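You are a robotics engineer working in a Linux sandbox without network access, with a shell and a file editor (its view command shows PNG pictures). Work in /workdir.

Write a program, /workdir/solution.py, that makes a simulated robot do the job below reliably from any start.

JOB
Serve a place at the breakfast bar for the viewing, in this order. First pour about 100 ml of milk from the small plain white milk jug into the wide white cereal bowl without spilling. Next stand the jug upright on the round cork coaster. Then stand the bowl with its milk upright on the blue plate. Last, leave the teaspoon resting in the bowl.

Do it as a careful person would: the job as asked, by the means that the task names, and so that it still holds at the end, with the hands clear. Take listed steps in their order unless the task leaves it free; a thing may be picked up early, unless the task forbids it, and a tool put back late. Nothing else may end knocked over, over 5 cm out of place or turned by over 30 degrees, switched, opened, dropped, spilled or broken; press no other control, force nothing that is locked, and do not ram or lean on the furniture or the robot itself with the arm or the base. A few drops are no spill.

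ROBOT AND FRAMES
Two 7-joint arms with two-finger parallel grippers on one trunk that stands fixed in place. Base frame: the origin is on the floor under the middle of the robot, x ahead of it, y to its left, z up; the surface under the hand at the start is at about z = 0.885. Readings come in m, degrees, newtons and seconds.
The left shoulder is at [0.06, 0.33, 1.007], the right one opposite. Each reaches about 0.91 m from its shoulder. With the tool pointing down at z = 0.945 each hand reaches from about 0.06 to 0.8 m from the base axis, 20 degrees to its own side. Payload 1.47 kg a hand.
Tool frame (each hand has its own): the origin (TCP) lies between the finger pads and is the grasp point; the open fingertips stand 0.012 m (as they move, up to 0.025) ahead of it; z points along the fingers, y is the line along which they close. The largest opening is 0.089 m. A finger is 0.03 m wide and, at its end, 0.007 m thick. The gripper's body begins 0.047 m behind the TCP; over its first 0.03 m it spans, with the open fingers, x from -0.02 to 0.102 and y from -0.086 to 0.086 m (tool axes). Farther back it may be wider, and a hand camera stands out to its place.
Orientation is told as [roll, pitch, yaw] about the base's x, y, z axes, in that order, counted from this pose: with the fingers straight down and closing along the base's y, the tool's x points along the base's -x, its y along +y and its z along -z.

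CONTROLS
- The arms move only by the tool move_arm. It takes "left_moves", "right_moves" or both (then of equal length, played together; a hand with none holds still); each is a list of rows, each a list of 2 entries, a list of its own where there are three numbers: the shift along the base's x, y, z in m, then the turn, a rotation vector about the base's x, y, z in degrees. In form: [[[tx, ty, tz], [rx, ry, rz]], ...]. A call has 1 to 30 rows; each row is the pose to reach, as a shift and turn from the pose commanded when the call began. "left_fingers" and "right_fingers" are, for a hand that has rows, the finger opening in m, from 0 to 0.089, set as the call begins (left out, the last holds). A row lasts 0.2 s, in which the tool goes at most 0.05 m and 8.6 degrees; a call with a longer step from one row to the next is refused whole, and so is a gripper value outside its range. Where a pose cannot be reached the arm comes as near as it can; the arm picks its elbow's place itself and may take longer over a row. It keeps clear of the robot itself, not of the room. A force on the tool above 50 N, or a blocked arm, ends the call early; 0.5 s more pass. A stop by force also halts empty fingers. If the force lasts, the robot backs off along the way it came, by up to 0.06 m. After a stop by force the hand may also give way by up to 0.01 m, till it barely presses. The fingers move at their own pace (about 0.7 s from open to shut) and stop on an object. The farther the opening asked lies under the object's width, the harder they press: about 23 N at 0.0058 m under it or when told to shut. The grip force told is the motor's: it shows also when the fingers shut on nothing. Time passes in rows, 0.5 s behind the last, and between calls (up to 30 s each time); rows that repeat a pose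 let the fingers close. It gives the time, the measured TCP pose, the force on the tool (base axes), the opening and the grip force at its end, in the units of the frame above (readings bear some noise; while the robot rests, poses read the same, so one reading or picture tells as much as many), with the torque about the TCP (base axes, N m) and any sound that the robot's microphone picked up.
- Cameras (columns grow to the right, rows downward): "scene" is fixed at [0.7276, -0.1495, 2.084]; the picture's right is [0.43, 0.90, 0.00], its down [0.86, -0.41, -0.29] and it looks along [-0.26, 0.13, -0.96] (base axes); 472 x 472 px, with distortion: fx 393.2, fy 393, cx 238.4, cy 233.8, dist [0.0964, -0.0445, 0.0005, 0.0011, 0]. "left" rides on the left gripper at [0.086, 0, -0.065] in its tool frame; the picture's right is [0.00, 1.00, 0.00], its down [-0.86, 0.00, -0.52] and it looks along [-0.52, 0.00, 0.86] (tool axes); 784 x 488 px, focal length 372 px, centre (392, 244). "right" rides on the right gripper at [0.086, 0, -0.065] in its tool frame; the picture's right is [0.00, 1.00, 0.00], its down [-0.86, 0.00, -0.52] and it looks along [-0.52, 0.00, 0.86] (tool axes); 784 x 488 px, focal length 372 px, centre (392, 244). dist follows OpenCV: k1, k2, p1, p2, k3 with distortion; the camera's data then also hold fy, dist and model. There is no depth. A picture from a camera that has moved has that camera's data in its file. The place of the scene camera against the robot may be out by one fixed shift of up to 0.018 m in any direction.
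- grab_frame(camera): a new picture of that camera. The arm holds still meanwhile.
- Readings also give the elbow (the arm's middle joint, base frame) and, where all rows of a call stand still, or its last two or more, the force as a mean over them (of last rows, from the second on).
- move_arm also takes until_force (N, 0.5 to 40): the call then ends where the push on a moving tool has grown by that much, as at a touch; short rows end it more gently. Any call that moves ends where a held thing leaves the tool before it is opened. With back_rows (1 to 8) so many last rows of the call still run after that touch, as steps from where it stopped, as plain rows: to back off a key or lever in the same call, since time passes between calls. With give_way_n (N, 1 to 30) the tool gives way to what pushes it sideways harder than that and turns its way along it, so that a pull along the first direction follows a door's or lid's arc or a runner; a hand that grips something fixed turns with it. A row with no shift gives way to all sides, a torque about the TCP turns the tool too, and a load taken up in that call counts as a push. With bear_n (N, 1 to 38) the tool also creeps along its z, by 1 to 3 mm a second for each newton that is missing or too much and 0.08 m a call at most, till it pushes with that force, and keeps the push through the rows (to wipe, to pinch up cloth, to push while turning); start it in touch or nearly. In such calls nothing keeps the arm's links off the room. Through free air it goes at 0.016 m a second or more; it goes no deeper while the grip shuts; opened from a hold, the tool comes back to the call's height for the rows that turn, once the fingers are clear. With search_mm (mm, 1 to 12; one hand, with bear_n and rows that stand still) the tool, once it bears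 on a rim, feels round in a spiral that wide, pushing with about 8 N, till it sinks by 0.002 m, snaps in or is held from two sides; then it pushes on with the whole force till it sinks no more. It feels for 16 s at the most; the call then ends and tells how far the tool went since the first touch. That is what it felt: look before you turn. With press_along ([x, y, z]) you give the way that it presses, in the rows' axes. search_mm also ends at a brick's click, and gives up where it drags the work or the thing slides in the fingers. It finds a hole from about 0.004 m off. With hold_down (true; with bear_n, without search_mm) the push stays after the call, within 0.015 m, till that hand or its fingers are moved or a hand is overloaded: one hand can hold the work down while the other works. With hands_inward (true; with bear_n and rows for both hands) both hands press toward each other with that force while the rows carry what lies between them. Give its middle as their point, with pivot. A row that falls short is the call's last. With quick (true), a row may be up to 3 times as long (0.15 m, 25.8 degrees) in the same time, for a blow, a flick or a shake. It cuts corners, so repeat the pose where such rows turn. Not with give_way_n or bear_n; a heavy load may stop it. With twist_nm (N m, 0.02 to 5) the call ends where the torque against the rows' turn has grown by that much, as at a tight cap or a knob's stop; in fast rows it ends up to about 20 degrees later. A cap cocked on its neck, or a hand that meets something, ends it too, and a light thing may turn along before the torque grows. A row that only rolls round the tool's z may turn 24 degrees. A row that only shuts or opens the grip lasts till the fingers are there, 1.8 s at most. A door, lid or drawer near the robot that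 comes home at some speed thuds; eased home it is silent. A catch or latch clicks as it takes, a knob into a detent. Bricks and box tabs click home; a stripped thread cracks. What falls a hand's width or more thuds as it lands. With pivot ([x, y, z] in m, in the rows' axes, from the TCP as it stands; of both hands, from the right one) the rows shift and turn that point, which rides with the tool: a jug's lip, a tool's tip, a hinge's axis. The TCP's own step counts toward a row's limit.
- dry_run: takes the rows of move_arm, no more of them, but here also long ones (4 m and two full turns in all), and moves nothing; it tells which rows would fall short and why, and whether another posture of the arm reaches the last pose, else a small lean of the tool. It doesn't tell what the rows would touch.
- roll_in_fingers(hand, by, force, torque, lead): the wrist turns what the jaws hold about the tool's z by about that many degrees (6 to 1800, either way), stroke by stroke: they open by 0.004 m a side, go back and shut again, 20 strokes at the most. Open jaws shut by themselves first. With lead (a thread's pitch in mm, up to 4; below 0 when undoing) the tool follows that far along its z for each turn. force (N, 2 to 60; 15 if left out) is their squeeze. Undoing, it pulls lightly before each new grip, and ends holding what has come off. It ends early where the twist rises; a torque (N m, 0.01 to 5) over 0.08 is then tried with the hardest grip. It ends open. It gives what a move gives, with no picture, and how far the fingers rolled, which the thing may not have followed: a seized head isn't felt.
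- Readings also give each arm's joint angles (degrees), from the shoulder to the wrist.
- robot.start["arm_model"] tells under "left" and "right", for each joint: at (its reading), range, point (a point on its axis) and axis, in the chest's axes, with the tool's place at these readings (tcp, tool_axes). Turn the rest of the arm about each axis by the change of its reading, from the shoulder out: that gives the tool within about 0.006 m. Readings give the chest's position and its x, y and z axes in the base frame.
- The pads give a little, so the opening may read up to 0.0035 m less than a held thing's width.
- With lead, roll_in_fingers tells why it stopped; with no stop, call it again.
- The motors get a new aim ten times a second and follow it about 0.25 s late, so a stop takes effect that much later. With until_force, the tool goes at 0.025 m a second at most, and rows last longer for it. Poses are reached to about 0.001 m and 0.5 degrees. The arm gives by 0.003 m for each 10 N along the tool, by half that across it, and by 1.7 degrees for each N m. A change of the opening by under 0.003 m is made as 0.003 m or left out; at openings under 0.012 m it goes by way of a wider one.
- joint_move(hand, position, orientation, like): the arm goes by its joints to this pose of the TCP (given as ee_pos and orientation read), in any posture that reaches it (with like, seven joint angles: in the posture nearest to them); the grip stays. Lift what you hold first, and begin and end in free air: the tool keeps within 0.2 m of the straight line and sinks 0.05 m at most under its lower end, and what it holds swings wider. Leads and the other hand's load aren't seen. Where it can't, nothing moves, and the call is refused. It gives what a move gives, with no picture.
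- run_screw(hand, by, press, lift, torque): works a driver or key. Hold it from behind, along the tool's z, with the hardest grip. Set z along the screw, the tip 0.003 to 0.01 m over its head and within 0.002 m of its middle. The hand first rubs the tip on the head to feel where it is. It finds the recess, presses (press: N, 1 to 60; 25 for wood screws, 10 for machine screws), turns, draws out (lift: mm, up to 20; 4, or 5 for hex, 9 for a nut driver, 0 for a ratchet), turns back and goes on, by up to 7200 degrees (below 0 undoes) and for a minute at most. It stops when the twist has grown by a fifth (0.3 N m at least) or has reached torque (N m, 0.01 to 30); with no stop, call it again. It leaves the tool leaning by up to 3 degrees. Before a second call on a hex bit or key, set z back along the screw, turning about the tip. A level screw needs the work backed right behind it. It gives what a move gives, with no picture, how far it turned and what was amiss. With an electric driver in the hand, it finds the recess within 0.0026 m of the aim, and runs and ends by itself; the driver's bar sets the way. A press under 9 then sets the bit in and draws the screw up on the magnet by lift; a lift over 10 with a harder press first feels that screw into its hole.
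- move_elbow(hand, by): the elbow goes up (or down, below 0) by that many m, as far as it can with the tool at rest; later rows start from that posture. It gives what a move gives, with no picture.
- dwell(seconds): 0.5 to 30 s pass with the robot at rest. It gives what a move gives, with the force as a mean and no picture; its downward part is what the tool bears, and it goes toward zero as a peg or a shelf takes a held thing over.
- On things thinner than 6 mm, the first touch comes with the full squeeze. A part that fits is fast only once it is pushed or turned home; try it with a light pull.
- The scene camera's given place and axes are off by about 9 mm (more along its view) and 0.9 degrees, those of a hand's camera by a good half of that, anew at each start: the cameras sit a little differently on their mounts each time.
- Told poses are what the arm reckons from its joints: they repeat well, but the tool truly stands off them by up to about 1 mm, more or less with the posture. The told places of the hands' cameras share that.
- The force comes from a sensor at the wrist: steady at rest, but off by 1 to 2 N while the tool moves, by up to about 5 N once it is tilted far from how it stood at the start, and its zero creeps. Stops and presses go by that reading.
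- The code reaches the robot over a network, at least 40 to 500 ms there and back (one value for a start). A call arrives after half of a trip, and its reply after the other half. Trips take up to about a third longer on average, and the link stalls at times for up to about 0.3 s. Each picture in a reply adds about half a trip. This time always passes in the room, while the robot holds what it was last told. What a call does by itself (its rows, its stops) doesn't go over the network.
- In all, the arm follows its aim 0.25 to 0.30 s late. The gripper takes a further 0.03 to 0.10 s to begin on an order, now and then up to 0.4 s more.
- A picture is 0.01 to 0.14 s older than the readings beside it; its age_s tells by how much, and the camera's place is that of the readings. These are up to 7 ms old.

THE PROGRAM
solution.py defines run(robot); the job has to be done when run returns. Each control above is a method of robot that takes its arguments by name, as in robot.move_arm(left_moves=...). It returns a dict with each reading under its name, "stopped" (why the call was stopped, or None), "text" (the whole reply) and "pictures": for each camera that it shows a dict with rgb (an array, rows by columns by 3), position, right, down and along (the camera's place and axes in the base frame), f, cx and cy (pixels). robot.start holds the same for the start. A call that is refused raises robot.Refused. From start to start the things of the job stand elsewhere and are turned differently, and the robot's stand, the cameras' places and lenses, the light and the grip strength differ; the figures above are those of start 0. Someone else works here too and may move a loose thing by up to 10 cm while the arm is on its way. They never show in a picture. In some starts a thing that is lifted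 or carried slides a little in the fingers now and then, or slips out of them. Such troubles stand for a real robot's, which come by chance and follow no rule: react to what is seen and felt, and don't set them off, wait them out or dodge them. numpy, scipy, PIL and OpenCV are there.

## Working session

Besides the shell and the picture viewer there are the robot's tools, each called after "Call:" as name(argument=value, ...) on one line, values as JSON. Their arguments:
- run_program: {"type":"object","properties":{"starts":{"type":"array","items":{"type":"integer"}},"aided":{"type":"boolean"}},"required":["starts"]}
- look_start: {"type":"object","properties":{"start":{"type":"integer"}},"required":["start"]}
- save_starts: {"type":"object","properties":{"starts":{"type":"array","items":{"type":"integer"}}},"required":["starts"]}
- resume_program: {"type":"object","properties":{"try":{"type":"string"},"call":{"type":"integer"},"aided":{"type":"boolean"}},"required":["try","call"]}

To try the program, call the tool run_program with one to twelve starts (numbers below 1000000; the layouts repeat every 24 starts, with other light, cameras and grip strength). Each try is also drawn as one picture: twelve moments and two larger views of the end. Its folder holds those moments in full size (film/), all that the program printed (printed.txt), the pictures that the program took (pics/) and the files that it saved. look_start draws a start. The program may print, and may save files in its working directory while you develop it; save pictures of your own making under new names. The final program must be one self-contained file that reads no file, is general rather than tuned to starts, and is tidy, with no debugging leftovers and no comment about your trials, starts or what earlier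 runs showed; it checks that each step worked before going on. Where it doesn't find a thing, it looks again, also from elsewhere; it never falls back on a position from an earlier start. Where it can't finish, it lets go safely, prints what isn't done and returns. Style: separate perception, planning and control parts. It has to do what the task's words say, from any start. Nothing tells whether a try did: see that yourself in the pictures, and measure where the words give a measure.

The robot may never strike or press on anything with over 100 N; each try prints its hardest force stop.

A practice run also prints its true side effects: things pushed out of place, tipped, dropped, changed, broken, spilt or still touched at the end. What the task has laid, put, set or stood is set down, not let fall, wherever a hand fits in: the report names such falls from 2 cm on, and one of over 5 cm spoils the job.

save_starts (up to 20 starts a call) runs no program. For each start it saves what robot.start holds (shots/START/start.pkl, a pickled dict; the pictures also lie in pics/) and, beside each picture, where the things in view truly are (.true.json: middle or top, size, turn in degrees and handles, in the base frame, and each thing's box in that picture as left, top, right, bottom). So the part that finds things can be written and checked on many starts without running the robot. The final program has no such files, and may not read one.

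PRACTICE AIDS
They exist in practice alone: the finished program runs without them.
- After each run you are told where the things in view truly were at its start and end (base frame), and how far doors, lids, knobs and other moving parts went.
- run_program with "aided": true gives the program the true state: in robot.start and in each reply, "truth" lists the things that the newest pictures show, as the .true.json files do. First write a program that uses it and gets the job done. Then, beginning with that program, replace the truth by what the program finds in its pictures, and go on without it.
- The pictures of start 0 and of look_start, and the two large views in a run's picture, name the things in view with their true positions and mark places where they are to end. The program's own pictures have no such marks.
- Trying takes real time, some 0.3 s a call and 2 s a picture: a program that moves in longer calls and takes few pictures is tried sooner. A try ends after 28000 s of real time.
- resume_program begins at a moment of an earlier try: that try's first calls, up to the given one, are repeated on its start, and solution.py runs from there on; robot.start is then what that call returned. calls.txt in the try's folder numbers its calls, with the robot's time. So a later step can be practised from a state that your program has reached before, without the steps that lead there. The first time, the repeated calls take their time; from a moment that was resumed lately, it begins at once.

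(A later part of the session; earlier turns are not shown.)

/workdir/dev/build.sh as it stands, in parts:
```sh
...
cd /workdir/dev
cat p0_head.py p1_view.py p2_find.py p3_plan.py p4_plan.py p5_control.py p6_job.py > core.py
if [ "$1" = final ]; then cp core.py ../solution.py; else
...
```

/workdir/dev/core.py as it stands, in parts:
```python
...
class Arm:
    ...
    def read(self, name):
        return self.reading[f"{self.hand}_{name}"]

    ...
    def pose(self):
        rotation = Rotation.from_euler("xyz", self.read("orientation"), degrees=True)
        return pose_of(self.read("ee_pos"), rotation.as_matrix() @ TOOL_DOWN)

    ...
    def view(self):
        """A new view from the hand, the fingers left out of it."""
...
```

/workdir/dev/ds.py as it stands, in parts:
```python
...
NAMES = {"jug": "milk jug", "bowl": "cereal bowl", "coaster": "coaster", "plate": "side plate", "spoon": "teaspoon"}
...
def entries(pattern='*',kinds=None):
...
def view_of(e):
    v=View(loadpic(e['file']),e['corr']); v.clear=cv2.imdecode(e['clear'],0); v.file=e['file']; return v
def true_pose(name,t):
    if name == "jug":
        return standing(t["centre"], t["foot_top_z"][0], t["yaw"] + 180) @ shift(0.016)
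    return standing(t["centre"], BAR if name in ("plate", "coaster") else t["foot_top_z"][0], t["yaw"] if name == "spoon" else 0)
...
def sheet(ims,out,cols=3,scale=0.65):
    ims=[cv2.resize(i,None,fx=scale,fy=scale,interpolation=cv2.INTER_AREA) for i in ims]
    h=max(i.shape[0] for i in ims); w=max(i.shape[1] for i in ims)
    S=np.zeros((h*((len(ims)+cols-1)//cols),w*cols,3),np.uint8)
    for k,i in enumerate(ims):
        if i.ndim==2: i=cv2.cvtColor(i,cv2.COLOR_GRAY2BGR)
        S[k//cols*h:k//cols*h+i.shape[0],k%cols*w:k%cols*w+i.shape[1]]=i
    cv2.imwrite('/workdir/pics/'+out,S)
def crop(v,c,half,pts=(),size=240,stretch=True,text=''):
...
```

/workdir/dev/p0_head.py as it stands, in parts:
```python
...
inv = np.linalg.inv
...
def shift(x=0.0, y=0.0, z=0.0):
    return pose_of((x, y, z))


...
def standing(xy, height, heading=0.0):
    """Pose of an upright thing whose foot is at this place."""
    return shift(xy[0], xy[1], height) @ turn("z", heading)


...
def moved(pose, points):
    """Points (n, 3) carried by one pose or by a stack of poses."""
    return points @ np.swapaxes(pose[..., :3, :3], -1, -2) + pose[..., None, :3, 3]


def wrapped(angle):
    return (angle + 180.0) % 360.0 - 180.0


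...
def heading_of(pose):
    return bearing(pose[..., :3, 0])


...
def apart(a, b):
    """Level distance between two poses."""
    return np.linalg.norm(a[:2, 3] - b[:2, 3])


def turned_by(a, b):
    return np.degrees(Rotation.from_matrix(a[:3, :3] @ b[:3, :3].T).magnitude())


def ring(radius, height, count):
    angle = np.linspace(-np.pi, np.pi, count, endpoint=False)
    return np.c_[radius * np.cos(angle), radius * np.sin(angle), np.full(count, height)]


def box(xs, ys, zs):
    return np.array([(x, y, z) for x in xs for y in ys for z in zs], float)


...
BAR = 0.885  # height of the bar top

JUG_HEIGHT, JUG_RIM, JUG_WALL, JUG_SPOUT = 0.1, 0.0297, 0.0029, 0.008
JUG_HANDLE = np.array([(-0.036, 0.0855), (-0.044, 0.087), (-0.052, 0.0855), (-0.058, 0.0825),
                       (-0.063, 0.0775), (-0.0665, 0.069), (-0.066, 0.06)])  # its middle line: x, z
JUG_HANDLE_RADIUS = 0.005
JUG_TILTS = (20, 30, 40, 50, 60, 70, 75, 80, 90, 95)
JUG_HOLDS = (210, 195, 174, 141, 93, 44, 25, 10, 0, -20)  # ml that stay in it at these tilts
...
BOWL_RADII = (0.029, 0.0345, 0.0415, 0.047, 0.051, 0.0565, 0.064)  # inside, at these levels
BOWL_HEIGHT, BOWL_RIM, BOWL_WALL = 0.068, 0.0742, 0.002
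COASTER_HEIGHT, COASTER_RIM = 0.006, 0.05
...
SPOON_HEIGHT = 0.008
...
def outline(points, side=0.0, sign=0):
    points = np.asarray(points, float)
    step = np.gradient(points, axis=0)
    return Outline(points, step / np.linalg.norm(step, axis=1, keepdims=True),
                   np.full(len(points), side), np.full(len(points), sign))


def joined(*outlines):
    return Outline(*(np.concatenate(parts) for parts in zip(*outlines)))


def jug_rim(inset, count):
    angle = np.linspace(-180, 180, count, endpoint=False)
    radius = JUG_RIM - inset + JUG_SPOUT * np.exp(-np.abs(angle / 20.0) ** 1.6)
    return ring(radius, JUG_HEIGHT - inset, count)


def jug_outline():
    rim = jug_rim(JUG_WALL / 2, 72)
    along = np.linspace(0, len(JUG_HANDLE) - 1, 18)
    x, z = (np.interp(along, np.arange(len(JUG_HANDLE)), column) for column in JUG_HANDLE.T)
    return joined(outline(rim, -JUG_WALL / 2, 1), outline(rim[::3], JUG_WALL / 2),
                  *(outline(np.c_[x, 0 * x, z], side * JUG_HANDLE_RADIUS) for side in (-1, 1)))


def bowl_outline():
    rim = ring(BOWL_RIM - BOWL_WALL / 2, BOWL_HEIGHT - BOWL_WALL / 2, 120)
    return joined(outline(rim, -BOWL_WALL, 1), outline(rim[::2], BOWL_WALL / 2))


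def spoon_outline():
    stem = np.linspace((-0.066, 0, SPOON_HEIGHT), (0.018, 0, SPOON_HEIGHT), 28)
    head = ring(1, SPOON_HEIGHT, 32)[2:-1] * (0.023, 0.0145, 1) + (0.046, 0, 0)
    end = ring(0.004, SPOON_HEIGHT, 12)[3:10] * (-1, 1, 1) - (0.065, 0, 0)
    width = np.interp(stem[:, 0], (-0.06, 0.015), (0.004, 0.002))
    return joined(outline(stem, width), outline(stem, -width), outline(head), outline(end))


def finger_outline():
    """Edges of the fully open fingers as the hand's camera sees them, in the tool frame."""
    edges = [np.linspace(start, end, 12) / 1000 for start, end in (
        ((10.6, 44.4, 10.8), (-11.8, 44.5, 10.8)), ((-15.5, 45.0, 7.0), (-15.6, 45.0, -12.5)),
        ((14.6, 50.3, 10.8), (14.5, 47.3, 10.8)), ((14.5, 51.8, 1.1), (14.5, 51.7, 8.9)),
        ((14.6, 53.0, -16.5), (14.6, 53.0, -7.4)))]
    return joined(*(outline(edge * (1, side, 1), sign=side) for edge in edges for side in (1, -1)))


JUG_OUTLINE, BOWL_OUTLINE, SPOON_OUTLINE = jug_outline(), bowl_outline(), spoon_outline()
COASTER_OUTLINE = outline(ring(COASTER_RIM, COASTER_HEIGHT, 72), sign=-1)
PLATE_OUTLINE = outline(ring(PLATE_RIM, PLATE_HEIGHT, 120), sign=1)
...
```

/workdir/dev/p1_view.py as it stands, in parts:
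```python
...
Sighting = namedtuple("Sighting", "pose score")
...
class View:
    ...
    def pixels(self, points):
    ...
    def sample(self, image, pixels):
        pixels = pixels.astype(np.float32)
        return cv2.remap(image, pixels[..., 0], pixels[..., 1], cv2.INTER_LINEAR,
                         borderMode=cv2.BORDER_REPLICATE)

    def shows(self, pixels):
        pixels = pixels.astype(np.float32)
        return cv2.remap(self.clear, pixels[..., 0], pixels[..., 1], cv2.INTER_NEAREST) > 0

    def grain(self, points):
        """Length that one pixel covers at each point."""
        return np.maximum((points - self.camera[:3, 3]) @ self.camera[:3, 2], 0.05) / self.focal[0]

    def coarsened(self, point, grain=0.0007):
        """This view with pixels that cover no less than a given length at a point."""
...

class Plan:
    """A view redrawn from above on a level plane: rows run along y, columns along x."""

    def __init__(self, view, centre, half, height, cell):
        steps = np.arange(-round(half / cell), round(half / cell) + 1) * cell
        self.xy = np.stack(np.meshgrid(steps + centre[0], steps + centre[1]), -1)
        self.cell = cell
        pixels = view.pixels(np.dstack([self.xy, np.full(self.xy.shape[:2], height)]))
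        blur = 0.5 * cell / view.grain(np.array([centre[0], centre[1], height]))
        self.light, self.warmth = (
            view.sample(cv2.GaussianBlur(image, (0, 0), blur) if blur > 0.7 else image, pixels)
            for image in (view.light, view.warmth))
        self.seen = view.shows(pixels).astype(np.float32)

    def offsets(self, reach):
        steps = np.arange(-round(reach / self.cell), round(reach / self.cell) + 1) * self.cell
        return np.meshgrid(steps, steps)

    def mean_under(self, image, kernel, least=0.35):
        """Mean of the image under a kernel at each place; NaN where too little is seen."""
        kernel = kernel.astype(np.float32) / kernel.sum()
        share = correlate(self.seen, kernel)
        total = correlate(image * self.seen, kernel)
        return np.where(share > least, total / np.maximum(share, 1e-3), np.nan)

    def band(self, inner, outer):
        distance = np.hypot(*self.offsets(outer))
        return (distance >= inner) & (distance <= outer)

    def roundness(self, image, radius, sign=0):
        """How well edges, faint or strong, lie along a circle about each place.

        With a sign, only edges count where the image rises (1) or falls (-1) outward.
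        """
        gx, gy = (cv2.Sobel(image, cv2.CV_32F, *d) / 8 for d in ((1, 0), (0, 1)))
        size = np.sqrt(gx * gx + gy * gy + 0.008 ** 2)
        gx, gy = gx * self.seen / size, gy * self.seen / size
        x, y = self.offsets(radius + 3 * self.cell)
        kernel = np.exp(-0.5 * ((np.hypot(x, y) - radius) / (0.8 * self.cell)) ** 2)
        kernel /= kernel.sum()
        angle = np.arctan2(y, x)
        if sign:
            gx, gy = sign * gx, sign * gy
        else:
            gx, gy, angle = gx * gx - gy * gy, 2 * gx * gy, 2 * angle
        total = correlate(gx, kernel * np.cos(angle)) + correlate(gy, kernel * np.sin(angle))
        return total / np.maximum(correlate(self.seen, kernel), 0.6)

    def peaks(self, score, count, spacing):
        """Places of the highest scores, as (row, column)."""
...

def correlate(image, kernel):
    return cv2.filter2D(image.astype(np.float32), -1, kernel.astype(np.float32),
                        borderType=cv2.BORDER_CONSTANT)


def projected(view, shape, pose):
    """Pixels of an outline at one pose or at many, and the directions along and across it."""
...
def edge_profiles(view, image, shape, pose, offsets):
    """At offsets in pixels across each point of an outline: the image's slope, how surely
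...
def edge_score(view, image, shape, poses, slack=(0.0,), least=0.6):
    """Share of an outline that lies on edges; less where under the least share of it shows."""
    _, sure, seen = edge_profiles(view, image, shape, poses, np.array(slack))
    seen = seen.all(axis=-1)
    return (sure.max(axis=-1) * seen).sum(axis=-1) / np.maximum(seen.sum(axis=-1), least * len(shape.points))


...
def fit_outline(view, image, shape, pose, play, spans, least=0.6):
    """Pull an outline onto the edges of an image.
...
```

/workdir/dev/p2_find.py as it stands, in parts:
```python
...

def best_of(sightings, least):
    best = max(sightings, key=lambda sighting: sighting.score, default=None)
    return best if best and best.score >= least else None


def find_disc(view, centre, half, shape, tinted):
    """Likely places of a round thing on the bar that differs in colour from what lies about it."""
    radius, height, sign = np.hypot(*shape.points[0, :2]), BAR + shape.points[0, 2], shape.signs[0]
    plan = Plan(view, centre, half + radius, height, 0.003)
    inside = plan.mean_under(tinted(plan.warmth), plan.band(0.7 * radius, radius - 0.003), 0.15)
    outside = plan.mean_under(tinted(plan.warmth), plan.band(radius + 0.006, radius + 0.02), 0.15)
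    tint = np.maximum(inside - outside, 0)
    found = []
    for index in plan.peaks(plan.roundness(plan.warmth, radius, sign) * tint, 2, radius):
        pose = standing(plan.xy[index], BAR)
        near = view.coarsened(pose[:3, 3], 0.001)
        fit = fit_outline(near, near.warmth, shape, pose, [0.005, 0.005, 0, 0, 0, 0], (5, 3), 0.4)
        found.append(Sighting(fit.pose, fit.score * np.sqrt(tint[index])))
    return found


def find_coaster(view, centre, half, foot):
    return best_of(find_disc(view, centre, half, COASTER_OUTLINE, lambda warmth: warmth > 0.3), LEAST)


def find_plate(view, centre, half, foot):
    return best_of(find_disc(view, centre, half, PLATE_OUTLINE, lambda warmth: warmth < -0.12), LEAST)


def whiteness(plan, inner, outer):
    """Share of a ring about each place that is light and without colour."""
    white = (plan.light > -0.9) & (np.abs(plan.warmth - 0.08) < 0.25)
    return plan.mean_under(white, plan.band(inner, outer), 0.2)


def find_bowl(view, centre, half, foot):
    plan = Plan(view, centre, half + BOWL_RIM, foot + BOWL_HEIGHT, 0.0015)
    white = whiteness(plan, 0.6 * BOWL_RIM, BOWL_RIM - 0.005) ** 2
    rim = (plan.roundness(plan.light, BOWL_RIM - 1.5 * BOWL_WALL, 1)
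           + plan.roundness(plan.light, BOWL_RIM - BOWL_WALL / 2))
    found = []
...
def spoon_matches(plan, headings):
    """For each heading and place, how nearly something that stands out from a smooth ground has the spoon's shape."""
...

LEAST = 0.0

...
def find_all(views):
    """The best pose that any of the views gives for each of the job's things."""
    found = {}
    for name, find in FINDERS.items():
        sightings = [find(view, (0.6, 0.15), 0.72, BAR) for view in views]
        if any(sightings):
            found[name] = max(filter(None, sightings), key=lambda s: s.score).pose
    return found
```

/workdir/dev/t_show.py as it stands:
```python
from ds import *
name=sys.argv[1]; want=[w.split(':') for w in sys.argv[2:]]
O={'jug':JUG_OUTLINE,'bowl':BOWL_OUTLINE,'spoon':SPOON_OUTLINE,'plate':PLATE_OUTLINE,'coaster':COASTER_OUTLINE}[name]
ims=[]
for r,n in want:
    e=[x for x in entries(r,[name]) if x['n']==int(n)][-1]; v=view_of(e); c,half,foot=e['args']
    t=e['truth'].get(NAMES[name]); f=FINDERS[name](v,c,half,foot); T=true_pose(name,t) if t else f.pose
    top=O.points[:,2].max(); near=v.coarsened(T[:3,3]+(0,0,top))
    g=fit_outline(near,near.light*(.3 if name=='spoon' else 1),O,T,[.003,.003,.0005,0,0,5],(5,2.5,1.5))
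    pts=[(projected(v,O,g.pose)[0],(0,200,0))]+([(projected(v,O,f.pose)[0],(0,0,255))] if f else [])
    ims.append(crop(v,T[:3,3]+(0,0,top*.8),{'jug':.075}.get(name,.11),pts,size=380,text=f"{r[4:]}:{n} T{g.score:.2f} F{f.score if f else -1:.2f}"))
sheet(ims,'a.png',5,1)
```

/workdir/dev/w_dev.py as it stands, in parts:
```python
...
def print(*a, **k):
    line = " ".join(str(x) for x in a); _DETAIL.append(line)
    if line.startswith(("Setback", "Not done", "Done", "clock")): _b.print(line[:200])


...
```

View /workdir/pics/a.png

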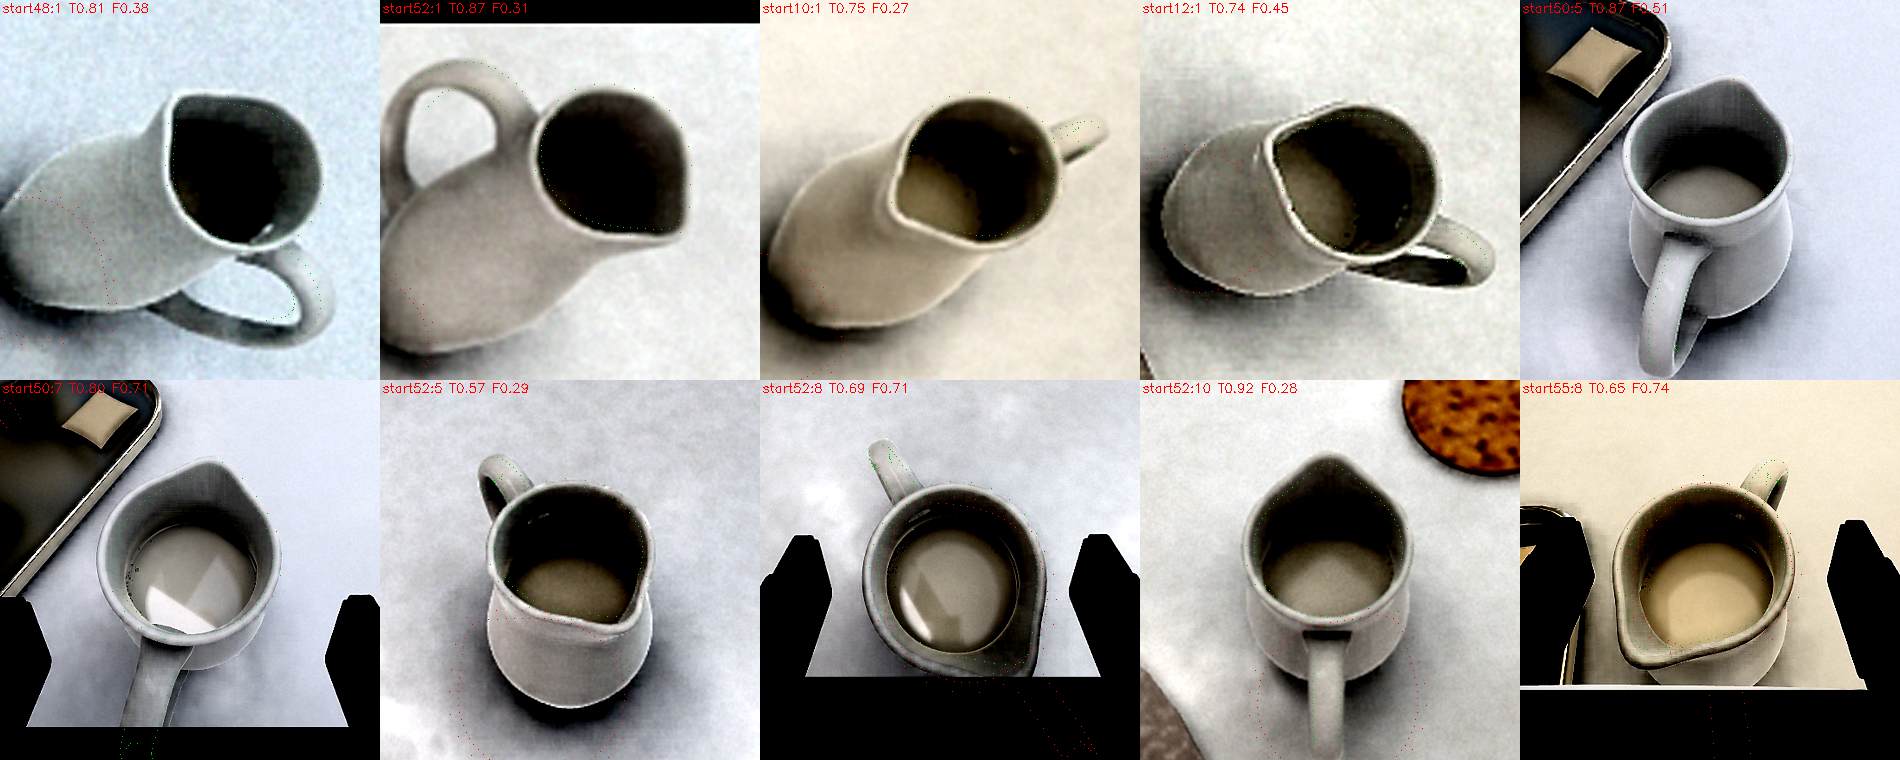

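```bash
cd /workdir/dev; cat > t_model.py <<'E'
from ds import *
from scipy.optimize import minimize
name=sys.argv[1]
O={'jug':JUG_OUTLINE,'bowl':BOWL_OUTLINE,'spoon':SPOON_OUTLINE}[name]
V=[]
for e in entries('0*',[name]):
    t=e['truth'].get(NAMES[name])
    if not t or t.get('tilt',0)>1 or e['name']=='008_start48': continue
    v=view_of(e); T=true_pose(name,t); top=O.points[:,2].max()
    if v.shows(v.pixels(moved(T,O.points))[None]).mean()<.65: continue
    near=v.coarsened(T[:3,3]+(0,0,top),0.0005 if name!='spoon' else .0007)
    V.append([near,T,T])
print(len(V)); pickle.dump(0,open('/tmp/x','wb'))
def jug(p):
    rin,rout,h,amp,wid,ex,dz,hr=p[:8]
    ang=np.linspace(-180,180,72,endpoint=False); b=np.exp(-np.abs(ang/wid)**ex)
    rim=ring((rin+rout)/2+amp*b,h+dz*b,72); w=(rout-rin)/2
    H=JUG_HANDLE+np.reshape(p[8:],(-1,2))
    along=np.linspace(0,len(H)-1,18); x,z=(np.interp(along,np.arange(len(H)),c) for c in H.T)
    return joined(outline(rim,-w,1),outline(rim[::3],w),*(outline(np.c_[x,0*x,z],s*hr) for s in(-1,1)))
def bowl(p):
    rim=ring(p[0],p[1],120); return joined(outline(rim,-p[2],1),outline(rim[::2],p[3]))
def spoon(p):
    x=np.linspace(p[0],0.018,28); z=np.interp(x,(-.066,-.04,-.01,.018),p[1:5])
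    stem=np.c_[x,0*x,z]; head=ring(1,0,32)[2:-1]*(p[5],p[6],1)+(p[7],0,0); head[:,2]=p[8]+(head[:,0]-p[7])*p[9]
    end=ring(p[10],p[1],12)[3:10]*(-1,1,1)+(p[0]+.001,0,0); w=np.interp(x,(-.06,.015),(p[10],p[11]))
    return joined(outline(stem,w),outline(stem,-w),outline(head),outline(end))
mk,p,sc={'jug':(jug,[.0268,.0297,.0985,.008,20,1.6,0,.005]+[0]*14,[.001,.001,.001,.001,3,.3,.001,.001]+[.0015]*14),
 'bowl':(bowl,[.0732,.067,.002,.001],[.0005,.001,.0005,.0005]),
 'spoon':(spoon,[-.066,.008,.008,.008,.008,.023,.0145,.046,.008,0,.004,.002],[.002]*5+[.001]*3+[.002,.1,.0005,.0005])}[name]
p=np.array(p,float); sc=np.array(sc); k=.3 if name=='spoon' else 1
def val(p):
    S=mk(p); tot=0
    for v,T,P in V:
        sl,su,se=edge_profiles(v,v.light*k,S,P,np.zeros(1)); tot+=(np.sqrt(np.maximum(sl,0))*np.maximum(su,0)*se).mean()
    return tot/len(V)
for it in range(5):
    S=mk(p); ss=[]
    for x in V:
        f=fit_outline(x[0],x[0].light*k,S,x[2],[.003,.003,.0005,0,0,5 if name!='bowl' else 0],(6,3,2) if it==0 else (3,2)); x[2]=f.pose; ss.append(f.score)
    E=np.array([np.r_[(inv(x[1])@x[2])[:3,3]*1000,wrapped(heading_of(x[2])-heading_of(x[1]))] for x in V])
    best=val(p); print(it,round(best,4),np.percentile(ss,[0,10,50]).round(2),'err',np.median(E,0).round(1),np.std(E,0).round(1),flush=True)
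    for i in range(len(p)):
        for d in (1,-1,.4,-.4):
            q=p.copy(); q[i]+=d*sc[i]; x=val(q)
            if x>best: best,p=x,q
print(p.round(4))
if name=='jug': print((JUG_HANDLE+p[8:].reshape(-1,2)).round(4).tolist())
E
(python3 t_model.py jug > /tmp/mj.txt &  python3 t_model.py spoon > /tmp/ms.txt; python3 t_model.py bowl > /tmp/mb.txt; wait); cat /tmp/mj.txt /tmp/ms.txt /tmp/mb.txt
```

```text
72
0 0.1918 [0.53 0.62 0.76] err [1.  0.2 0.1 0.2] [1.6 1.7 0.3 1.8]
1 0.25 [0.67 0.78 0.87] err [1.4 0.  0.2 0.1] [1.6 1.7 0.3 1.2]
2 0.2639 [0.73 0.79 0.89] err [ 1.5 -0.1  0.3  0.2] [1.7 1.7 0.4 1.2]
3 0.2685 [0.74 0.81 0.9 ] err [ 1.5 -0.1  0.4  0. ] [1.7 1.7 0.6 1. ]
4 0.2704 [0.74 0.81 0.91] err [ 1.5 -0.1  0.5 -0. ] [1.7 1.7 0.7 1. ]
[ 0.0274  0.0277  0.0989  0.0082 21.8     1.48    0.      0.0058 -0.0105  0.0012 -0.0051 -0.0006  0.0015  0.0006  0.0042  0.003  -0.0006  0.0027 -0.0021 -0.0009 -0.0024
 -0.0015]
[[-0.0465, 0.0867], [-0.0491, 0.0864], [-0.0505, 0.0861], [-0.0538, 0.0855], [-0.0636, 0.0802], [-0.0686, 0.0681], [-0.0684, 0.0585]]
42
0 0.1574 [0.56 0.66 0.73] err [ 1.5  0.2 -0.   0.1] [1.8 1.6 0.  1.2]
1 0.1794 [0.65 0.71 0.78] err [ 1.2  0.  -0.   0.2] [2.2 1.8 0.1 1. ]
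2 0.1835 [0.65 0.73 0.78] err [ 1.   0.  -0.   0.2] [2.3 1.8 0.1 0.9]
3 0.184 [0.64 0.72 0.77] err [ 1.   0.1 -0.   0.1] [2.3 1.8 0.1 0.9]
4 0.1845 [0.64 0.72 0.77] err [ 1.   0.1 -0.   0.1] [2.3 1.8 0.2 0.9]
[-0.066   0.0052  0.0052  0.01    0.0128  0.0226  0.0141  0.0464  0.008   0.04    0.0035  0.001 ]
87
0 0.1616 [0.63 0.71 0.89] err [-0.3  0.4  0.6  0. ] [1.3 1.3 0.5 0. ]
1 0.1634 [0.62 0.72 0.89] err [-0.4  0.4  0.5  0. ] [1.4 1.3 0.7 0. ]
2 0.1633 [0.63 0.72 0.89] err [-0.4  0.4  0.6  0. ] [1.4 1.3 0.7 0. ]
3 0.1633 [0.63 0.72 0.89] err [-0.4  0.4  0.6  0. ] [1.4 1.3 0.8 0. ]
4 0.1633 [0.64 0.72 0.89] err [-0.4  0.4  0.6  0. ] [1.4 1.3 0.8 0. ]
[0.0734 0.067  0.002  0.0008]
```

```bash
cd /workdir/dev; python3 - <<'E'
s=open('p0_head.py').read()
s=s.replace("JUG_HEIGHT, JUG_RIM, JUG_WALL, JUG_SPOUT = 0.1, 0.0297, 0.0029, 0.008","JUG_HEIGHT, JUG_RIM, JUG_WALL, JUG_SPOUT = 0.1, 0.0303, 0.0029, 0.0082")
a=s.index('JUG_HANDLE = '); b=s.index('JUG_TILTS')
s=s[:a]+'''JUG_HANDLE = np.array([(-0.040, 0.0865), (-0.047, 0.087), (-0.054, 0.0855), (-0.0625, 0.0805),
                       (-0.067, 0.074), (-0.0686, 0.066), (-0.068, 0.0585)])  # its middle: x, z
JUG_HANDLE_RADIUS = 0.0056
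'''+s[b:]
s=s.replace("np.exp(-np.abs(angle / 20.0) ** 1.6)\n    return ring(radius, JUG_HEIGHT - inset, count)","np.exp(-np.abs(angle / 21.8) ** 1.5)\n    return ring(radius, JUG_HEIGHT - 0.0006, count)")
s=s.replace('''    rim = jug_rim(JUG_WALL / 2, 72)
    along''','''    along''').replace("outline(rim, -JUG_WALL / 2, 1), outline(rim[::3], JUG_WALL / 2),","outline(jug_rim(JUG_WALL, 72), sign=1),").replace("len(JUG_HANDLE) - 1, 18)","len(JUG_HANDLE) - 1, 14)")
s=s.replace("rim = ring(BOWL_RIM - BOWL_WALL / 2, BOWL_HEIGHT - BOWL_WALL / 2, 120)","rim = ring(BOWL_RIM - BOWL_WALL / 2, BOWL_HEIGHT - 0.0005, 120)").replace("0.068, 0.0742, 0.002","0.068, 0.0743, 0.002")
a=s.index('def spoon_outline'); b=s.index('def finger_outline')
s=s[:a]+'''def spoon_outline():
    """The sides and the end of the handle; and the head."""
    x = np.linspace(-0.066, 0.018, 28)
    stem = np.c_[x, 0 * x, np.interp(x, (-0.04, -0.01, 0.018), (0.0052, 0.01, 0.0128))]
    width = np.interp(x, (-0.06, 0.015), (0.0036, 0.0013))
    end = ring(0.0036, 0.0052, 12)[3:10] * (-1, 1, 1) - (0.065, 0, 0)
    head = ring(1, SPOON_HEIGHT, 32)[2:-1] * (0.0226, 0.0141, 1) + (0.0464, 0, 0)
    return joined(outline(stem, width), outline(stem, -width), outline(end)), outline(head)


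'''+s[b:]
s=s.replace("JUG_OUTLINE, BOWL_OUTLINE, SPOON_OUTLINE = jug_outline(), bowl_outline(), spoon_outline()","JUG_OUTLINE, BOWL_OUTLINE = jug_outline(), bowl_outline()\nSPOON_HANDLE, SPOON_HEAD = spoon_outline()\nSPOON_OUTLINE = joined(SPOON_HANDLE, SPOON_HEAD)")
open('p0_head.py','w').write(s)
E
cat > t_sp.py <<'E'
from ds import *
from multiprocessing import Pool
cv2.setNumThreads(1)
def feats(v,pose,m):
    near=v.coarsened(pose[:3,3],0.001); im=near.light*.3
    fit=fit_outline(near,im,SPOON_OUTLINE,pose,[.003,.003,0,0,0,3],(2.5,1.5)); P=fit.pose
    a=edge_score(near,im,SPOON_HANDLE,P,(-.6,.6)); b=edge_score(near,im,SPOON_HEAD,P,(-.6,.6))
    x=np.linspace(-.066,.015,14); ar=np.r_[np.c_[x,0*x+.014,0*x],np.c_[x,0*x-.014,0*x],ring(1,0,24)[4:-3]*(.036,.028,1)+(.046,0,0),ring(.014,0,8)[2:7]*(-1,1,1)-(.068,0,0)]
    px=near.pixels(moved(P,ar))[None]; s=near.shows(px)[0]
    g=np.hypot(*(cv2.Sobel(near.light,cv2.CV_32F,*d)/8 for d in((1,0),(0,1))))
    L=near.sample(near.light,px)[0][s]; G=near.sample(g,px)[0][s]
    ins=near.sample(near.warmth,near.pixels(moved(P,SPOON_OUTLINE.points))[None]).mean()
    return np.array([m,fit.score,a,b,s.mean(),np.median(L) if s.any() else -9,np.percentile(G,85)*10 if s.any() else 9,ins,near.shows(near.pixels(moved(P,SPOON_OUTLINE.points))[None]).mean()]),P
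def one(e):
    v=view_of(e); centre,half,foot=e['args']; t=e['truth'].get(NAMES['spoon']); T=true_pose('spoon',t) if t else None
    plan = Plan(v, centre, half + 0.09, foot + SPOON_HEIGHT, 0.003); headings = np.arange(0, 360, 10); matches = spoon_matches(plan, headings)
    trials = np.array([standing(xy, 0, heading) for heading in (*range(-8, 9, 2), *range(172, 189, 2)) for xy in box(np.linspace(-0.009, 0.009, 7), np.linspace(-0.0045, 0.0045, 7), [0])])
    out=[]; mm=matches.max(axis=0)
    for k,(row,column) in enumerate(plan.peaks(mm,6,0.05)):
        poses = standing(plan.xy[row, column], foot, headings[matches[:, row, column].argmax()]) @ trials
        near = v.coarsened(poses[0, :3, 3], 0.001); pose = poses[edge_score(near, near.light * 0.3, SPOON_OUTLINE, poses,least=1).argmax()]
        f,P=feats(v,pose,mm[row,column]); ok=T is not None and apart(P,T)<.016 and turned_by(P,T)<10
        out.append((e['name'],e['n'],k,ok,f,P[:2,3],T is not None and apart(P,T)<.06))
    if T is not None and not any(o[3] for o in out) and v.shows(v.pixels(moved(T,SPOON_OUTLINE.points))[None]).mean()>.5:
        i=np.unravel_index(np.linalg.norm(plan.xy-T[:2,3],axis=2).argmin(),mm.shape)
        out.append((e['name'],e['n'],-1,True,feats(v,T,mm[i[0]-3:i[0]+4,i[1]-3:i[1]+4].max())[0],T[:2,3],True))
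    return out
with Pool(2) as p: R=sum(p.map(one,list(entries('*',['spoon']))),[])
pickle.dump(R,open('/tmp/sp.pkl','wb'))
np.set_printoptions(precision=2)
print('m fit handle head aroundseen L G warm vis')
T=[r for r in R if r[3]]; F=[r for r in R if not r[3]]
print(np.percentile([r[4] for r in T],[0,5,50,95,100],axis=0))
for r in T:
    if r[2]!=0: print('T',r[:3],r[4])
for r in sorted(F,key=lambda r:-min(r[4][2],r[4][3]))[:14]: print('F',r[:3],r[4],r[5],r[6])
E
python3 t_sp.py
```

```text
m fit handle head aroundseen L G warm vis
[[ 0.21  0.42  0.42  0.    0.44 -0.25  0.06 -0.12  0.48]
 [ 0.3   0.6   0.68  0.05  0.49 -0.15  0.08 -0.07  0.58]
 [ 0.52  0.78  0.85  0.64  1.   -0.03  0.18  0.01  1.  ]
 [ 0.72  0.87  0.94  0.82  1.    0.05  0.89  0.06  1.  ]
 [ 0.77  0.88  0.97  0.86  1.    0.05  0.98  0.11  1.  ]]
T ('008_start51', 2, 2) [ 0.35  0.8   0.82  0.76  1.   -0.03  0.21  0.02  1.  ]
T ('008_start51', 29, 1) [ 0.51  0.78  0.88  0.55  1.   -0.01  0.2   0.    1.  ]
T ('009_start48', 26, 1) [ 0.53  0.83  0.92  0.64  1.   -0.01  0.16 -0.01  1.  ]
T ('009_start49', 2, 5) [ 0.35  0.81  0.84  0.76  1.   -0.04  0.19  0.01  1.  ]
T ('009_start49', 26, 1) [ 0.49  0.74  0.84  0.5   1.   -0.05  0.15 -0.01  1.  ]
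T ('009_start49', 27, 2) [ 0.44  0.76  0.89  0.46  1.   -0.09  0.2  -0.01  1.  ]
T ('009_start49', 29, 1) [ 0.28  0.6   0.7   0.39  0.48 -0.11  0.85 -0.06  1.  ]
T ('009_start50', 2, 1) [0.52 0.73 0.77 0.64 1.   0.02 0.17 0.01 1.  ]
T ('009_start50', 28, 1) [ 0.4   0.76  0.76  0.75  0.8  -0.15  0.22 -0.08  1.  ]
T ('009_start52', 1, 3) [ 0.39  0.81  0.89  0.63  1.   -0.09  0.2  -0.05  1.  ]
T ('009_start54', 2, 1) [ 0.54  0.86  0.94  0.68  0.9   0.04  0.15 -0.08  1.  ]
T ('009_start54', 33, -1) [ 0.44  0.83  0.84  0.37  0.66 -0.08  0.15  0.06  0.59]
T ('010_start10', 1, 1) [ 0.4   0.84  0.88  0.77  0.82 -0.13  0.2   0.03  0.82]
T ('010_start10', 2, 3) [0.37 0.7  0.73 0.64 1.   0.05 0.16 0.01 1.  ]
T ('010_start10', 3, 1) [ 0.59  0.74  0.95  0.    0.46  0.04  0.15 -0.05  0.48]
T ('010_start11', 2, 1) [ 0.48  0.82  0.82  0.8   1.   -0.01  0.21  0.01  1.  ]
T ('010_start12', 1, 1) [ 0.54  0.88  0.91  0.81  1.   -0.08  0.15  0.06  1.  ]
T ('010_start12', 3, -1) [ 0.21  0.52  0.67  0.27  0.86 -0.15  0.98  0.02  0.84]
T ('010_start13', 2, 2) [ 0.39  0.79  0.8   0.77  1.   -0.03  0.24  0.02  1.  ]
T ('010_start14', 2, 1) [0.61 0.81 0.86 0.7  1.   0.04 0.12 0.04 1.  ]
T ('010_start15', 2, 4) [ 0.4   0.63  0.73  0.41  1.   -0.02  0.44 -0.05  1.  ]
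T ('010_start8', 2, 4) [ 0.37  0.74  0.86  0.48  1.   -0.06  0.2   0.03  1.  ]
T ('010_start9', 2, -1) [0.26 0.75 0.8  0.66 1.   0.04 0.12 0.   1.  ]
F ('010_start14', 1, 5) [ 0.29  0.8   0.92  0.55  1.   -0.17  0.8   0.16  1.  ] [0.87 0.26] False
F ('008_start48', 1, 5) [ 0.27  0.75  0.85  0.53  1.   -0.16  0.73  0.17  1.  ] [0.87 0.31] False
F ('009_start48', 1, 5) [ 0.27  0.75  0.85  0.53  1.   -0.16  0.73  0.17  1.  ] [0.87 0.31] False
F ('008_start51', 1, 1) [ 0.29  0.77  0.9   0.51  1.   -0.21  0.77  0.11  1.  ] [0.87 0.26] False
F ('010_start13', 2, 5) [ 0.36  0.75  0.85  0.42  0.56 -0.06  0.3   0.1   0.88] [0.59 0.36] False
F ('009_start54', 31, 4) [ 0.1   0.79  0.85  0.4   0.78 -0.25  0.74  0.08  0.84] [0.68 0.42] False
F ('010_start9', 2, 0) [ 0.48  0.66  0.78  0.4   0.58 -0.21  0.36 -0.02  1.  ] [-0.04  0.06] False
F ('009_start54', 1, 1) [ 0.33  0.76  0.93  0.4   1.   -0.09  0.56  0.43  1.  ] [0.92 0.37] False
F ('009_start52', 4, 3) [ 0.41  0.57  0.69  0.39  0.8  -0.36  0.18 -0.03  0.79] [0.14 0.26] False
F ('009_start55', 32, 2) [ 0.34  0.71  0.81  0.39  0.78 -0.33  0.89  0.19  0.76] [0.67 0.32] False
F ('010_start12', 1, 4) [ 0.43  0.59  0.68  0.38  1.   -0.62  0.11  0.59  1.  ] [0.72 0.53] False
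F ('009_start55', 4, 1) [ 0.43  0.62  0.72  0.38  0.72 -0.42  0.2  -0.03  0.68] [0.15 0.26] False
F ('009_start48', 2, 1) [ 0.43  0.63  0.75  0.37  0.64 -0.1   0.44 -0.05  1.  ] [-0.05  0.06] False
F ('008_start51', 2, 4) [ 0.34  0.62  0.74  0.36  1.   -0.28  0.24 -0.02  1.  ] [0.04 0.42] False
```

```bash
cd /workdir/dev; python3 - <<'E'
s=open('p1_view.py').read()
a=s.index('class Plan:'); b=s.index('    def offsets(self')
s=s[:a]+'''class Plan:
    """A view redrawn from above on a level plane: rows run along y, columns along x."""

    def __init__(self, view, centre, half, height, cell):
        steps = np.arange(-round(half / cell), round(half / cell) + 1) * cell
        xy = np.stack(np.meshgrid(steps + centre[0], steps + centre[1]), -1)
        points = np.dstack([xy, np.full(xy.shape[:2], height)])
        pixels = view.pixels(points)
        seen = view.shows(pixels)
        x, y, width, depth = cv2.boundingRect(seen.astype(np.uint8))
        part = np.s_[y:y + max(depth, 1), x:x + max(width, 1)]
        self.view, self.cell, self.xy, self.pixels = view, cell, xy[part], pixels[part]
        self.seen = seen[part].astype(np.float32)
        self.blur = 0.5 * cell / np.median(view.grain(points[part]))
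        self.light, self.warmth = self.drawn(view.light), self.drawn(view.warmth)

    def drawn(self, image):
        image = cv2.GaussianBlur(image, (0, 0), self.blur) if self.blur > 0.7 else image
        return self.view.sample(image, self.pixels)

'''+s[b:]
s=s.replace('''        gx, gy = (cv2.Sobel(image, cv2.CV_32F, *d) / 8 for d in ((1, 0), (0, 1)))
        size = np.sqrt(gx * gx + gy * gy + 0.008 ** 2)''','''        gx, gy = slopes(image - cv2.GaussianBlur(image, (0, 0), 3))
        size = np.sqrt(gx * gx + gy * gy + 0.01 ** 2)''')
s=s.replace('''def correlate(''','''def slopes(image):
    return [cv2.Sobel(image, cv2.CV_32F, *order) / 8 for order in ((1, 0), (0, 1))]


def correlate(''')
open('p1_view.py','w').write(s)

s=open('p2_find.py').read()
a=s.index('def best_of'); b=s.index('LEAST = 0.0')
new='''def best_of(sightings, least):
    best = max(sightings, key=lambda sighting: sighting.score, default=None)
    return best if best and best.score >= least else None


def find_disc(view, last, half, shape, tinted):
    """Likely places of a round thing on the bar that differs in colour from what lies about it."""
    radius, height, sign = np.hypot(*shape.points[0, :2]), BAR + shape.points[0, 2], shape.signs[0]
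    plan = Plan(view, last[:2, 3], half + radius, height, 0.003)
    inside = plan.mean_under(tinted(plan.warmth), plan.band(0.8 * radius, radius - 0.003), 0.15)
    outside = plan.mean_under(tinted(plan.warmth), plan.band(radius + 0.006, radius + 0.02), 0.15)
    tint = np.maximum(inside - outside, 0)
    found = []
    for index in plan.peaks(plan.roundness(plan.warmth, radius, sign) * tint, 2, radius):
        pose = standing(plan.xy[index], BAR)
        near = view.coarsened(pose[:3, 3], 0.001)
        fit = fit_outline(near, near.warmth, shape, pose, [0.005, 0.005, 0, 0, 0, 0], (5, 3), 0.4)
        found.append(Sighting(fit.pose, fit.score * np.sqrt(tint[index])))
    return found


def find_coaster(view, last, half):
    return best_of(find_disc(view, last, half, COASTER_OUTLINE, lambda warmth: warmth > 0.3), LEAST)


def find_plate(view, last, half):
    return best_of(find_disc(view, last, half, PLATE_OUTLINE, lambda warmth: warmth < -0.12), LEAST)


def fit_white(view, shape, poses, play):
    """The best of some poses of a white thing, pulled onto its edges."""
    near = view.coarsened(moved(poses[0], shape.points).mean(axis=0))
    pose = poses[edge_score(near, near.light, shape, poses, least=1).argmax()]
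    fit = fit_outline(near, near.light, shape, pose, play, (3, 2, 1.5), 0.75)
    inside = near.pixels(moved(fit.pose, shape.points[shape.signs > 0] * (0.85, 0.85, 1)))[None]
    white = ((near.sample(near.light, inside) > -1.0) & (np.abs(near.sample(near.warmth, inside) - 0.08) < 0.25))
    return Sighting(fit.pose, fit.score * np.mean(white | ~near.shows(inside)) ** 2)


def rim_places(view, last, half, radius, height, count):
    """Places about which a light rim lies round a darker hollow; and the last place."""
    plan = Plan(view, last[:2, 3], half + radius, last[2, 3] + height, 0.0015)
    white = (plan.light > -1.0) & (np.abs(plan.warmth - 0.08) < 0.25)
    score = plan.roundness(plan.light, radius, 1) * plan.mean_under(white, plan.band(0.7 * radius, radius), 0.2) ** 2
    return [last[:2, 3]] + [plan.xy[index] for index in plan.peaks(score, count, 0.005)]


def find_bowl(view, last, half):
    steps = np.linspace(-0.003, 0.003, 7)
    trials = np.array([shift(*step) for step in box(steps, steps, [0])])
    return best_of([fit_white(view, BOWL_OUTLINE, standing(place, last[2, 3]) @ trials, [0.003, 0.003, 0.0005, 0, 0, 0])
                    for place in rim_places(view, last, half, BOWL_RIM - 1.5 * BOWL_WALL, BOWL_HEIGHT, 3)], LEAST)


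def find_jug(view, last, half):
    steps = np.linspace(-0.002, 0.002, 5)
    trials = np.array([standing(xy, 0, heading) for xy in box(steps, steps, [0]) for heading in range(0, 360, 8)])
    return best_of([fit_white(view, JUG_OUTLINE, standing(place, last[2, 3], heading_of(last)) @ trials, [0.003, 0.003, 0.0005, 0, 0, 5])
                    for place in rim_places(view, last, half, JUG_RIM - JUG_WALL, JUG_HEIGHT, 5)], LEAST)


def spoon_matches(plan, headings):
    """For each heading and place, how nearly sharp edges on the smooth bar have the spoon's shape."""
    sharp = plan.drawn(np.clip(np.hypot(*slopes(plan.view.light)) / 0.04 - 0.7, 0, 1))
    rough = np.maximum(sharp, np.clip(-plan.light / 0.3 - 1.2, 0, 1))
    sharp = cv2.dilate(sharp, np.ones((3, 3), np.uint8))
    x, y = plan.offsets(0.09)
    scores = []
    for heading in np.radians(headings):
        along, across = np.cos(heading) * x + np.sin(heading) * y, np.cos(heading) * y - np.sin(heading) * x
        head = (np.hypot((along - 0.046) / 0.023, across / 0.0145) - 1) * 0.0145
        stem = np.hypot(np.maximum(np.abs(along + 0.022) - 0.044, 0), across) - 0.003
        beside = np.minimum(head, stem)
        parts = [plan.mean_under(sharp, part < 0, 0.4) for part in (head, stem)]
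        scores.append(np.minimum(*parts) - 1.5 * plan.mean_under(rough, (beside > 0.007) & (beside < 0.018), 0.3))
    return np.nan_to_num(np.array(scores), nan=-2)


def fit_spoon(view, rough):
    trials = np.array([standing(xy, 0, heading) for heading in range(-6, 7, 2)
                       for xy in box(np.linspace(-0.009, 0.009, 7), np.linspace(-0.0045, 0.0045, 7), [0])])
    near = view.coarsened(rough[:3, 3], 0.001)
    dim = 0.3 * near.light
    pose = rough @ trials[edge_score(near, dim, SPOON_OUTLINE, rough @ trials, least=1).argmax()]
    return fit_outline(near, dim, SPOON_OUTLINE, pose, [0.003, 0.003, 0, 0, 0, 3], (2.5, 1.5), 0.8)


def find_spoon(view, last, half):
    plan = Plan(view.coarsened(last[:3, 3], 0.001), last[:2, 3], half + 0.09, BAR + SPOON_HEIGHT, 0.003)
    headings = np.arange(0, 360, 8)
    matches = spoon_matches(plan, headings)
    found = []
    for row, column in plan.peaks(matches.max(axis=0), 3, 0.05):
        match = matches[:, row, column]
        fit = fit_spoon(view, standing(plan.xy[row, column], BAR, headings[match.argmax()]))
        found.append(Sighting(fit.pose, fit.score * np.clip(match.max(), 0, 1)))
    return best_of(found, LEAST)


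'''
s=s[:a]+new+s[b:]
s=s.replace("find(view, (0.6, 0.15), 0.72, BAR)","find(view, standing((0.6, 0.15), BAR), 0.72)")
open('p2_find.py','w').write(s)

s=open('ds.py').read()
s+='''
def last_of(e,name,noise=0.002):
    if len(e['args'])==2: return e['args']
    c,half,foot=e['args']; t=e['truth'].get(NAMES[name]); rng=np.random.default_rng(e['n'])
    h=heading_of(true_pose(name,t))+rng.normal()*2 if t and half<.5 else 0
    return standing(c+rng.normal(size=2)*noise*(half<.5),foot,h),half
'''
s=s.replace("shift(0.016)","shift(0.0175)")
open('ds.py','w').write(s)
for f in ('t_find.py','t_show.py'):
    s=open(f).read().replace("c,half,foot=e['args']","c,half=last_of(e,name)").replace("(v,c,half,foot)","(v,c,half)"); open(f,'w').write(s)
E
for n in bowl jug spoon; do echo == $n; python3 t_find.py $n; done
```

```text
== bowl
survey 64 ok 33 time 0.26 err med [1.7 1.6 0. ] max [5.1 7.5 0. ] score pct [0.34 0.48 0.72 0.81]
  lowest ok: 008_start51:1 vis0.30 s0.34 [-0.6 -5.1  0. ]; 010_start8:1 vis0.40 s0.46 [-3.2  7.5  0. ]; 009_start50:4 vis0.51 s0.49 [2.5 1.2 0. ]; 009_start49:1 vis0.40 s0.53 [1.3 3.  0. ]; 010_start13:1 vis0.44 s0.54 [-1.7  0.7  0. ]
  missed: 010_start12:3 vis0.49 s0.53 [19.1  4.1  0. ]; 010_start13:2 vis0.33 s0.28 [-16.5  21.7   0. ]; 010_start15:3 vis0.34 s0.40 [ 16.5 -11.9   0. ]
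  top false: 010_start12:3 0.53 [ 0.39 -0.15]; 010_start15:3 0.40 [ 0.4  -0.06]; 010_start11:3 0.29 [0.61 0.06]; 010_start13:2 0.28 [ 0.49 -0.18]; 008_start48:1 0.28 [ 0.54 -0.31]; 009_start48:1 0.28 [ 0.54 -0.31]
  per run best true/false: 0.76/0.28 0.90/0.16 0.76/0.28 0.93/0.26 0.93/0.17 0.91/0.22 0.81/0.25 0.81/0.06 0.90/0.17 0.87/0.29 0.93/0.53 0.93/0.28 0.92/0.23 0.84/0.40 0.91/0.27 0.91/0.24
close 102 ok 102 time 0.08 err med [0.4 0.9 0. ] max [2.2 3.1 0. ] score pct [0.41 0.55 0.71 0.82]
  lowest ok: 009_start55:37 vis0.43 s0.41 [ 0.2 -0.6  0. ]; 009_start50:21 vis0.48 s0.46 [-0.4 -0.1  0. ]; 009_start49:21 vis0.53 s0.50 [ 0.3 -0.8  0. ]; 009_start48:10 vis0.48 s0.54 [-0.1  2.4  0. ]; 008_start48:18 vis0.45 s0.54 [0.2 2.3 0. ]
  missed: 
  top false: 009_start49:31 0.28 [0.34 0.11]; 009_start49:32 0.27 [0.36 0.16]; 009_start54:30 0.27 [0.46 0.16]; 009_start49:18 0.27 [ 0.48 -0.27]; 009_start48:32 0.24 [0.44 0.08]; 008_start51:32 0.22 [0.42 0.03]
== jug
survey 64 ok 32 time 0.44 err med [1.2 1.7 0.6] max [8.  6.1 2.6] score pct [0.56 0.65 0.8  0.86]
  lowest ok: 009_start52:1 vis1.00 s0.56 [ 0.1  3.1 -2.4]; 008_start48:1 vis1.00 s0.65 [-1.  -4.4 -1.3]; 009_start48:1 vis1.00 s0.65 [-1.  -4.4 -1.3]; 010_start15:3 vis0.80 s0.72 [-0.9 -0.1  1.5]; 009_start54:3 vis1.00 s0.73 [ 1.6 -3.   0.7]
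  missed: 
  top false: 010_start11:2 0.64 [0.57 0.13]; 010_start9:3 0.59 [0.7  0.29]; 010_start10:1 0.54 [0.65 0.29]; 010_start14:1 0.54 [0.69 0.24]; 010_start9:1 0.53 [0.61 0.2 ]; 009_start48:2 0.52 [ 0.17 -0.11]
  per run best true/false: 0.89/0.48 0.90/0.49 0.90/0.52 0.96/0.45 0.81/0.48 0.88/0.48 0.83/0.41 0.87/0.39 0.84/0.54 0.87/0.64 0.81/0.38 0.89/0.49 0.93/0.54 0.87/0.42 0.91/0.52 0.88/0.59
close 48 ok 48 time 0.3 err med [0.8 0.6 0.7] max [2.6 2.6 3.1] score pct [0.74 0.76 0.8  0.86]
  lowest ok: 009_start55:8 vis1.00 s0.74 [-0.   0.7 -1.3]; 009_start55:6 vis1.00 s0.75 [-1.   2.5 -0. ]; 009_start55:13 vis0.59 s0.76 [-0.7 -0.1 -1.5]; 009_start55:7 vis1.00 s0.76 [-0.4  1.  -0.3]; 009_start55:5 vis1.00 s0.76 [-1.6  2.1  0.1]
  missed: 
  top false: 009_start50:6 0.60 [0.65 0.26]; 009_start50:7 0.60 [0.66 0.26]; 009_start54:5 0.40 [0.86 0.12]; 009_start55:5 0.39 [0.83 0.09]; 008_start48:5 0.38 [ 0.73 -0.24]; 009_start48:5 0.36 [ 0.74 -0.24]
== spoon
survey 64 ok 20 time 1.34 err med [1.5 1.9 0.5] max [ 4.9 12.6  2.5] score pct [0.33 0.52 0.61 0.68]
  lowest ok: 009_start55:3 vis0.45 s0.33 [  0.8 -12.6   0. ]; 010_start12:3 vis0.85 s0.53 [0.1 4.6 1.2]; 010_start9:2 vis1.00 s0.56 [-2.8 -0.1  0.2]; 010_start10:2 vis1.00 s0.58 [-2.1  0.5  1.3]; 010_start15:2 vis1.00 s0.59 [-1.3  5.2  2.5]
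  missed: 009_start50:1 vis0.65 s0.47 [ 361.1 -134.7  -80.6]; 009_start54:1 vis0.35 s0.41 [ 390.  -203.8  113.5]; 010_start10:3 vis0.35 s0.27 [ -54.6 -372.4   98. ]; 010_start14:1 vis0.50 s0.46 [ 514.9 -164.   -46.6]; 010_start9:3 vis0.50 s0.31 [   5.5 -440.8 -139.4]
  top false: 010_start13:2 0.55 [0.59 0.35]; 010_start9:1 0.55 [0.62 0.48]; 009_start49:4 0.54 [-0.06 -0.55]; 008_start51:1 0.54 [0.87 0.26]; 010_start11:1 0.52 [0.6  0.38]; 010_start10:2 0.50 [0.59 0.31]
  per run best true/false: 0.71/0.41 0.67/0.54 0.67/0.41 0.72/0.54 0.67/0.47 0.61/0.40 0.72/0.41 0.77/0.35 0.73/0.50 0.70/0.52 0.82/0.41 0.73/0.55 0.72/0.46 0.59/0.50 0.65/0.47 0.79/0.55
close 28 ok 28 time 0.45 err med [0.5 1.2 0.5] max [6.3 5.  1.1] score pct [0.4  0.54 0.64 0.7 ]
  lowest ok: 009_start49:29 vis0.95 s0.40 [-1.5 -5.   1.1]; 009_start54:33 vis0.55 s0.54 [-6.3  1.7  0.8]; 009_start50:29 vis0.85 s0.55 [ 0.1 -0.2  0.5]; 009_start55:34 vis1.00 s0.57 [1.1 0.4 0.1]; 009_start48:29 vis0.95 s0.60 [0.5 0.7 0.6]
  missed: 
  top false: 009_start49:27 0.39 [0.29 0.68]; 008_start51:26 0.38 [0.42 0.52]; 009_start50:26 0.37 [0.58 0.35]; 009_start48:28 0.35 [0.51 0.58]; 009_start55:32 0.35 [0.7 0.2]; 009_start55:33 0.33 [0.69 0.23]
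```

```bash
cd /workdir/dev; cat > t_false.py <<'E'
from ds import *
name=sys.argv[1]; R=pickle.load(open(f'/tmp/find_{name}.pkl','rb'))
O={'jug':JUG_OUTLINE,'bowl':BOWL_OUTLINE,'spoon':SPOON_OUTLINE,'plate':PLATE_OUTLINE,'coaster':COASTER_OUTLINE}[name]
ims=[]
for o in sorted(R,key=lambda o:-o['false'])[:int(sys.argv[2])]:
    e=[x for x in entries(o['name'],[name]) if x['n']==o['n']][-1]; v=view_of(e); P=o['fpose']
    px=projected(v,O,P)[0]
    ims.append(crop(v,P[:3,3]+(0,0,O.points[:,2].max()),.11,[(px+d,(0,0,255)) for d in ((0,0),(.4,0),(0,.4))],size=300,stretch=False,text=f"{o['name'][4:]}:{o['n']} {o['false']:.2f}"))
sheet(ims,'a.png',6,1)
E
python3 t_false.py spoon 12; cp ../pics/a.png ../pics/b.png; python3 t_false.py jug 6; python3 -c "
import cv2,numpy as np
cv2.imwrite('../pics/a.png',np.vstack([cv2.imread('../pics/b.png'),cv2.imread('../pics/a.png')]))"
```

```text
(no output)
```

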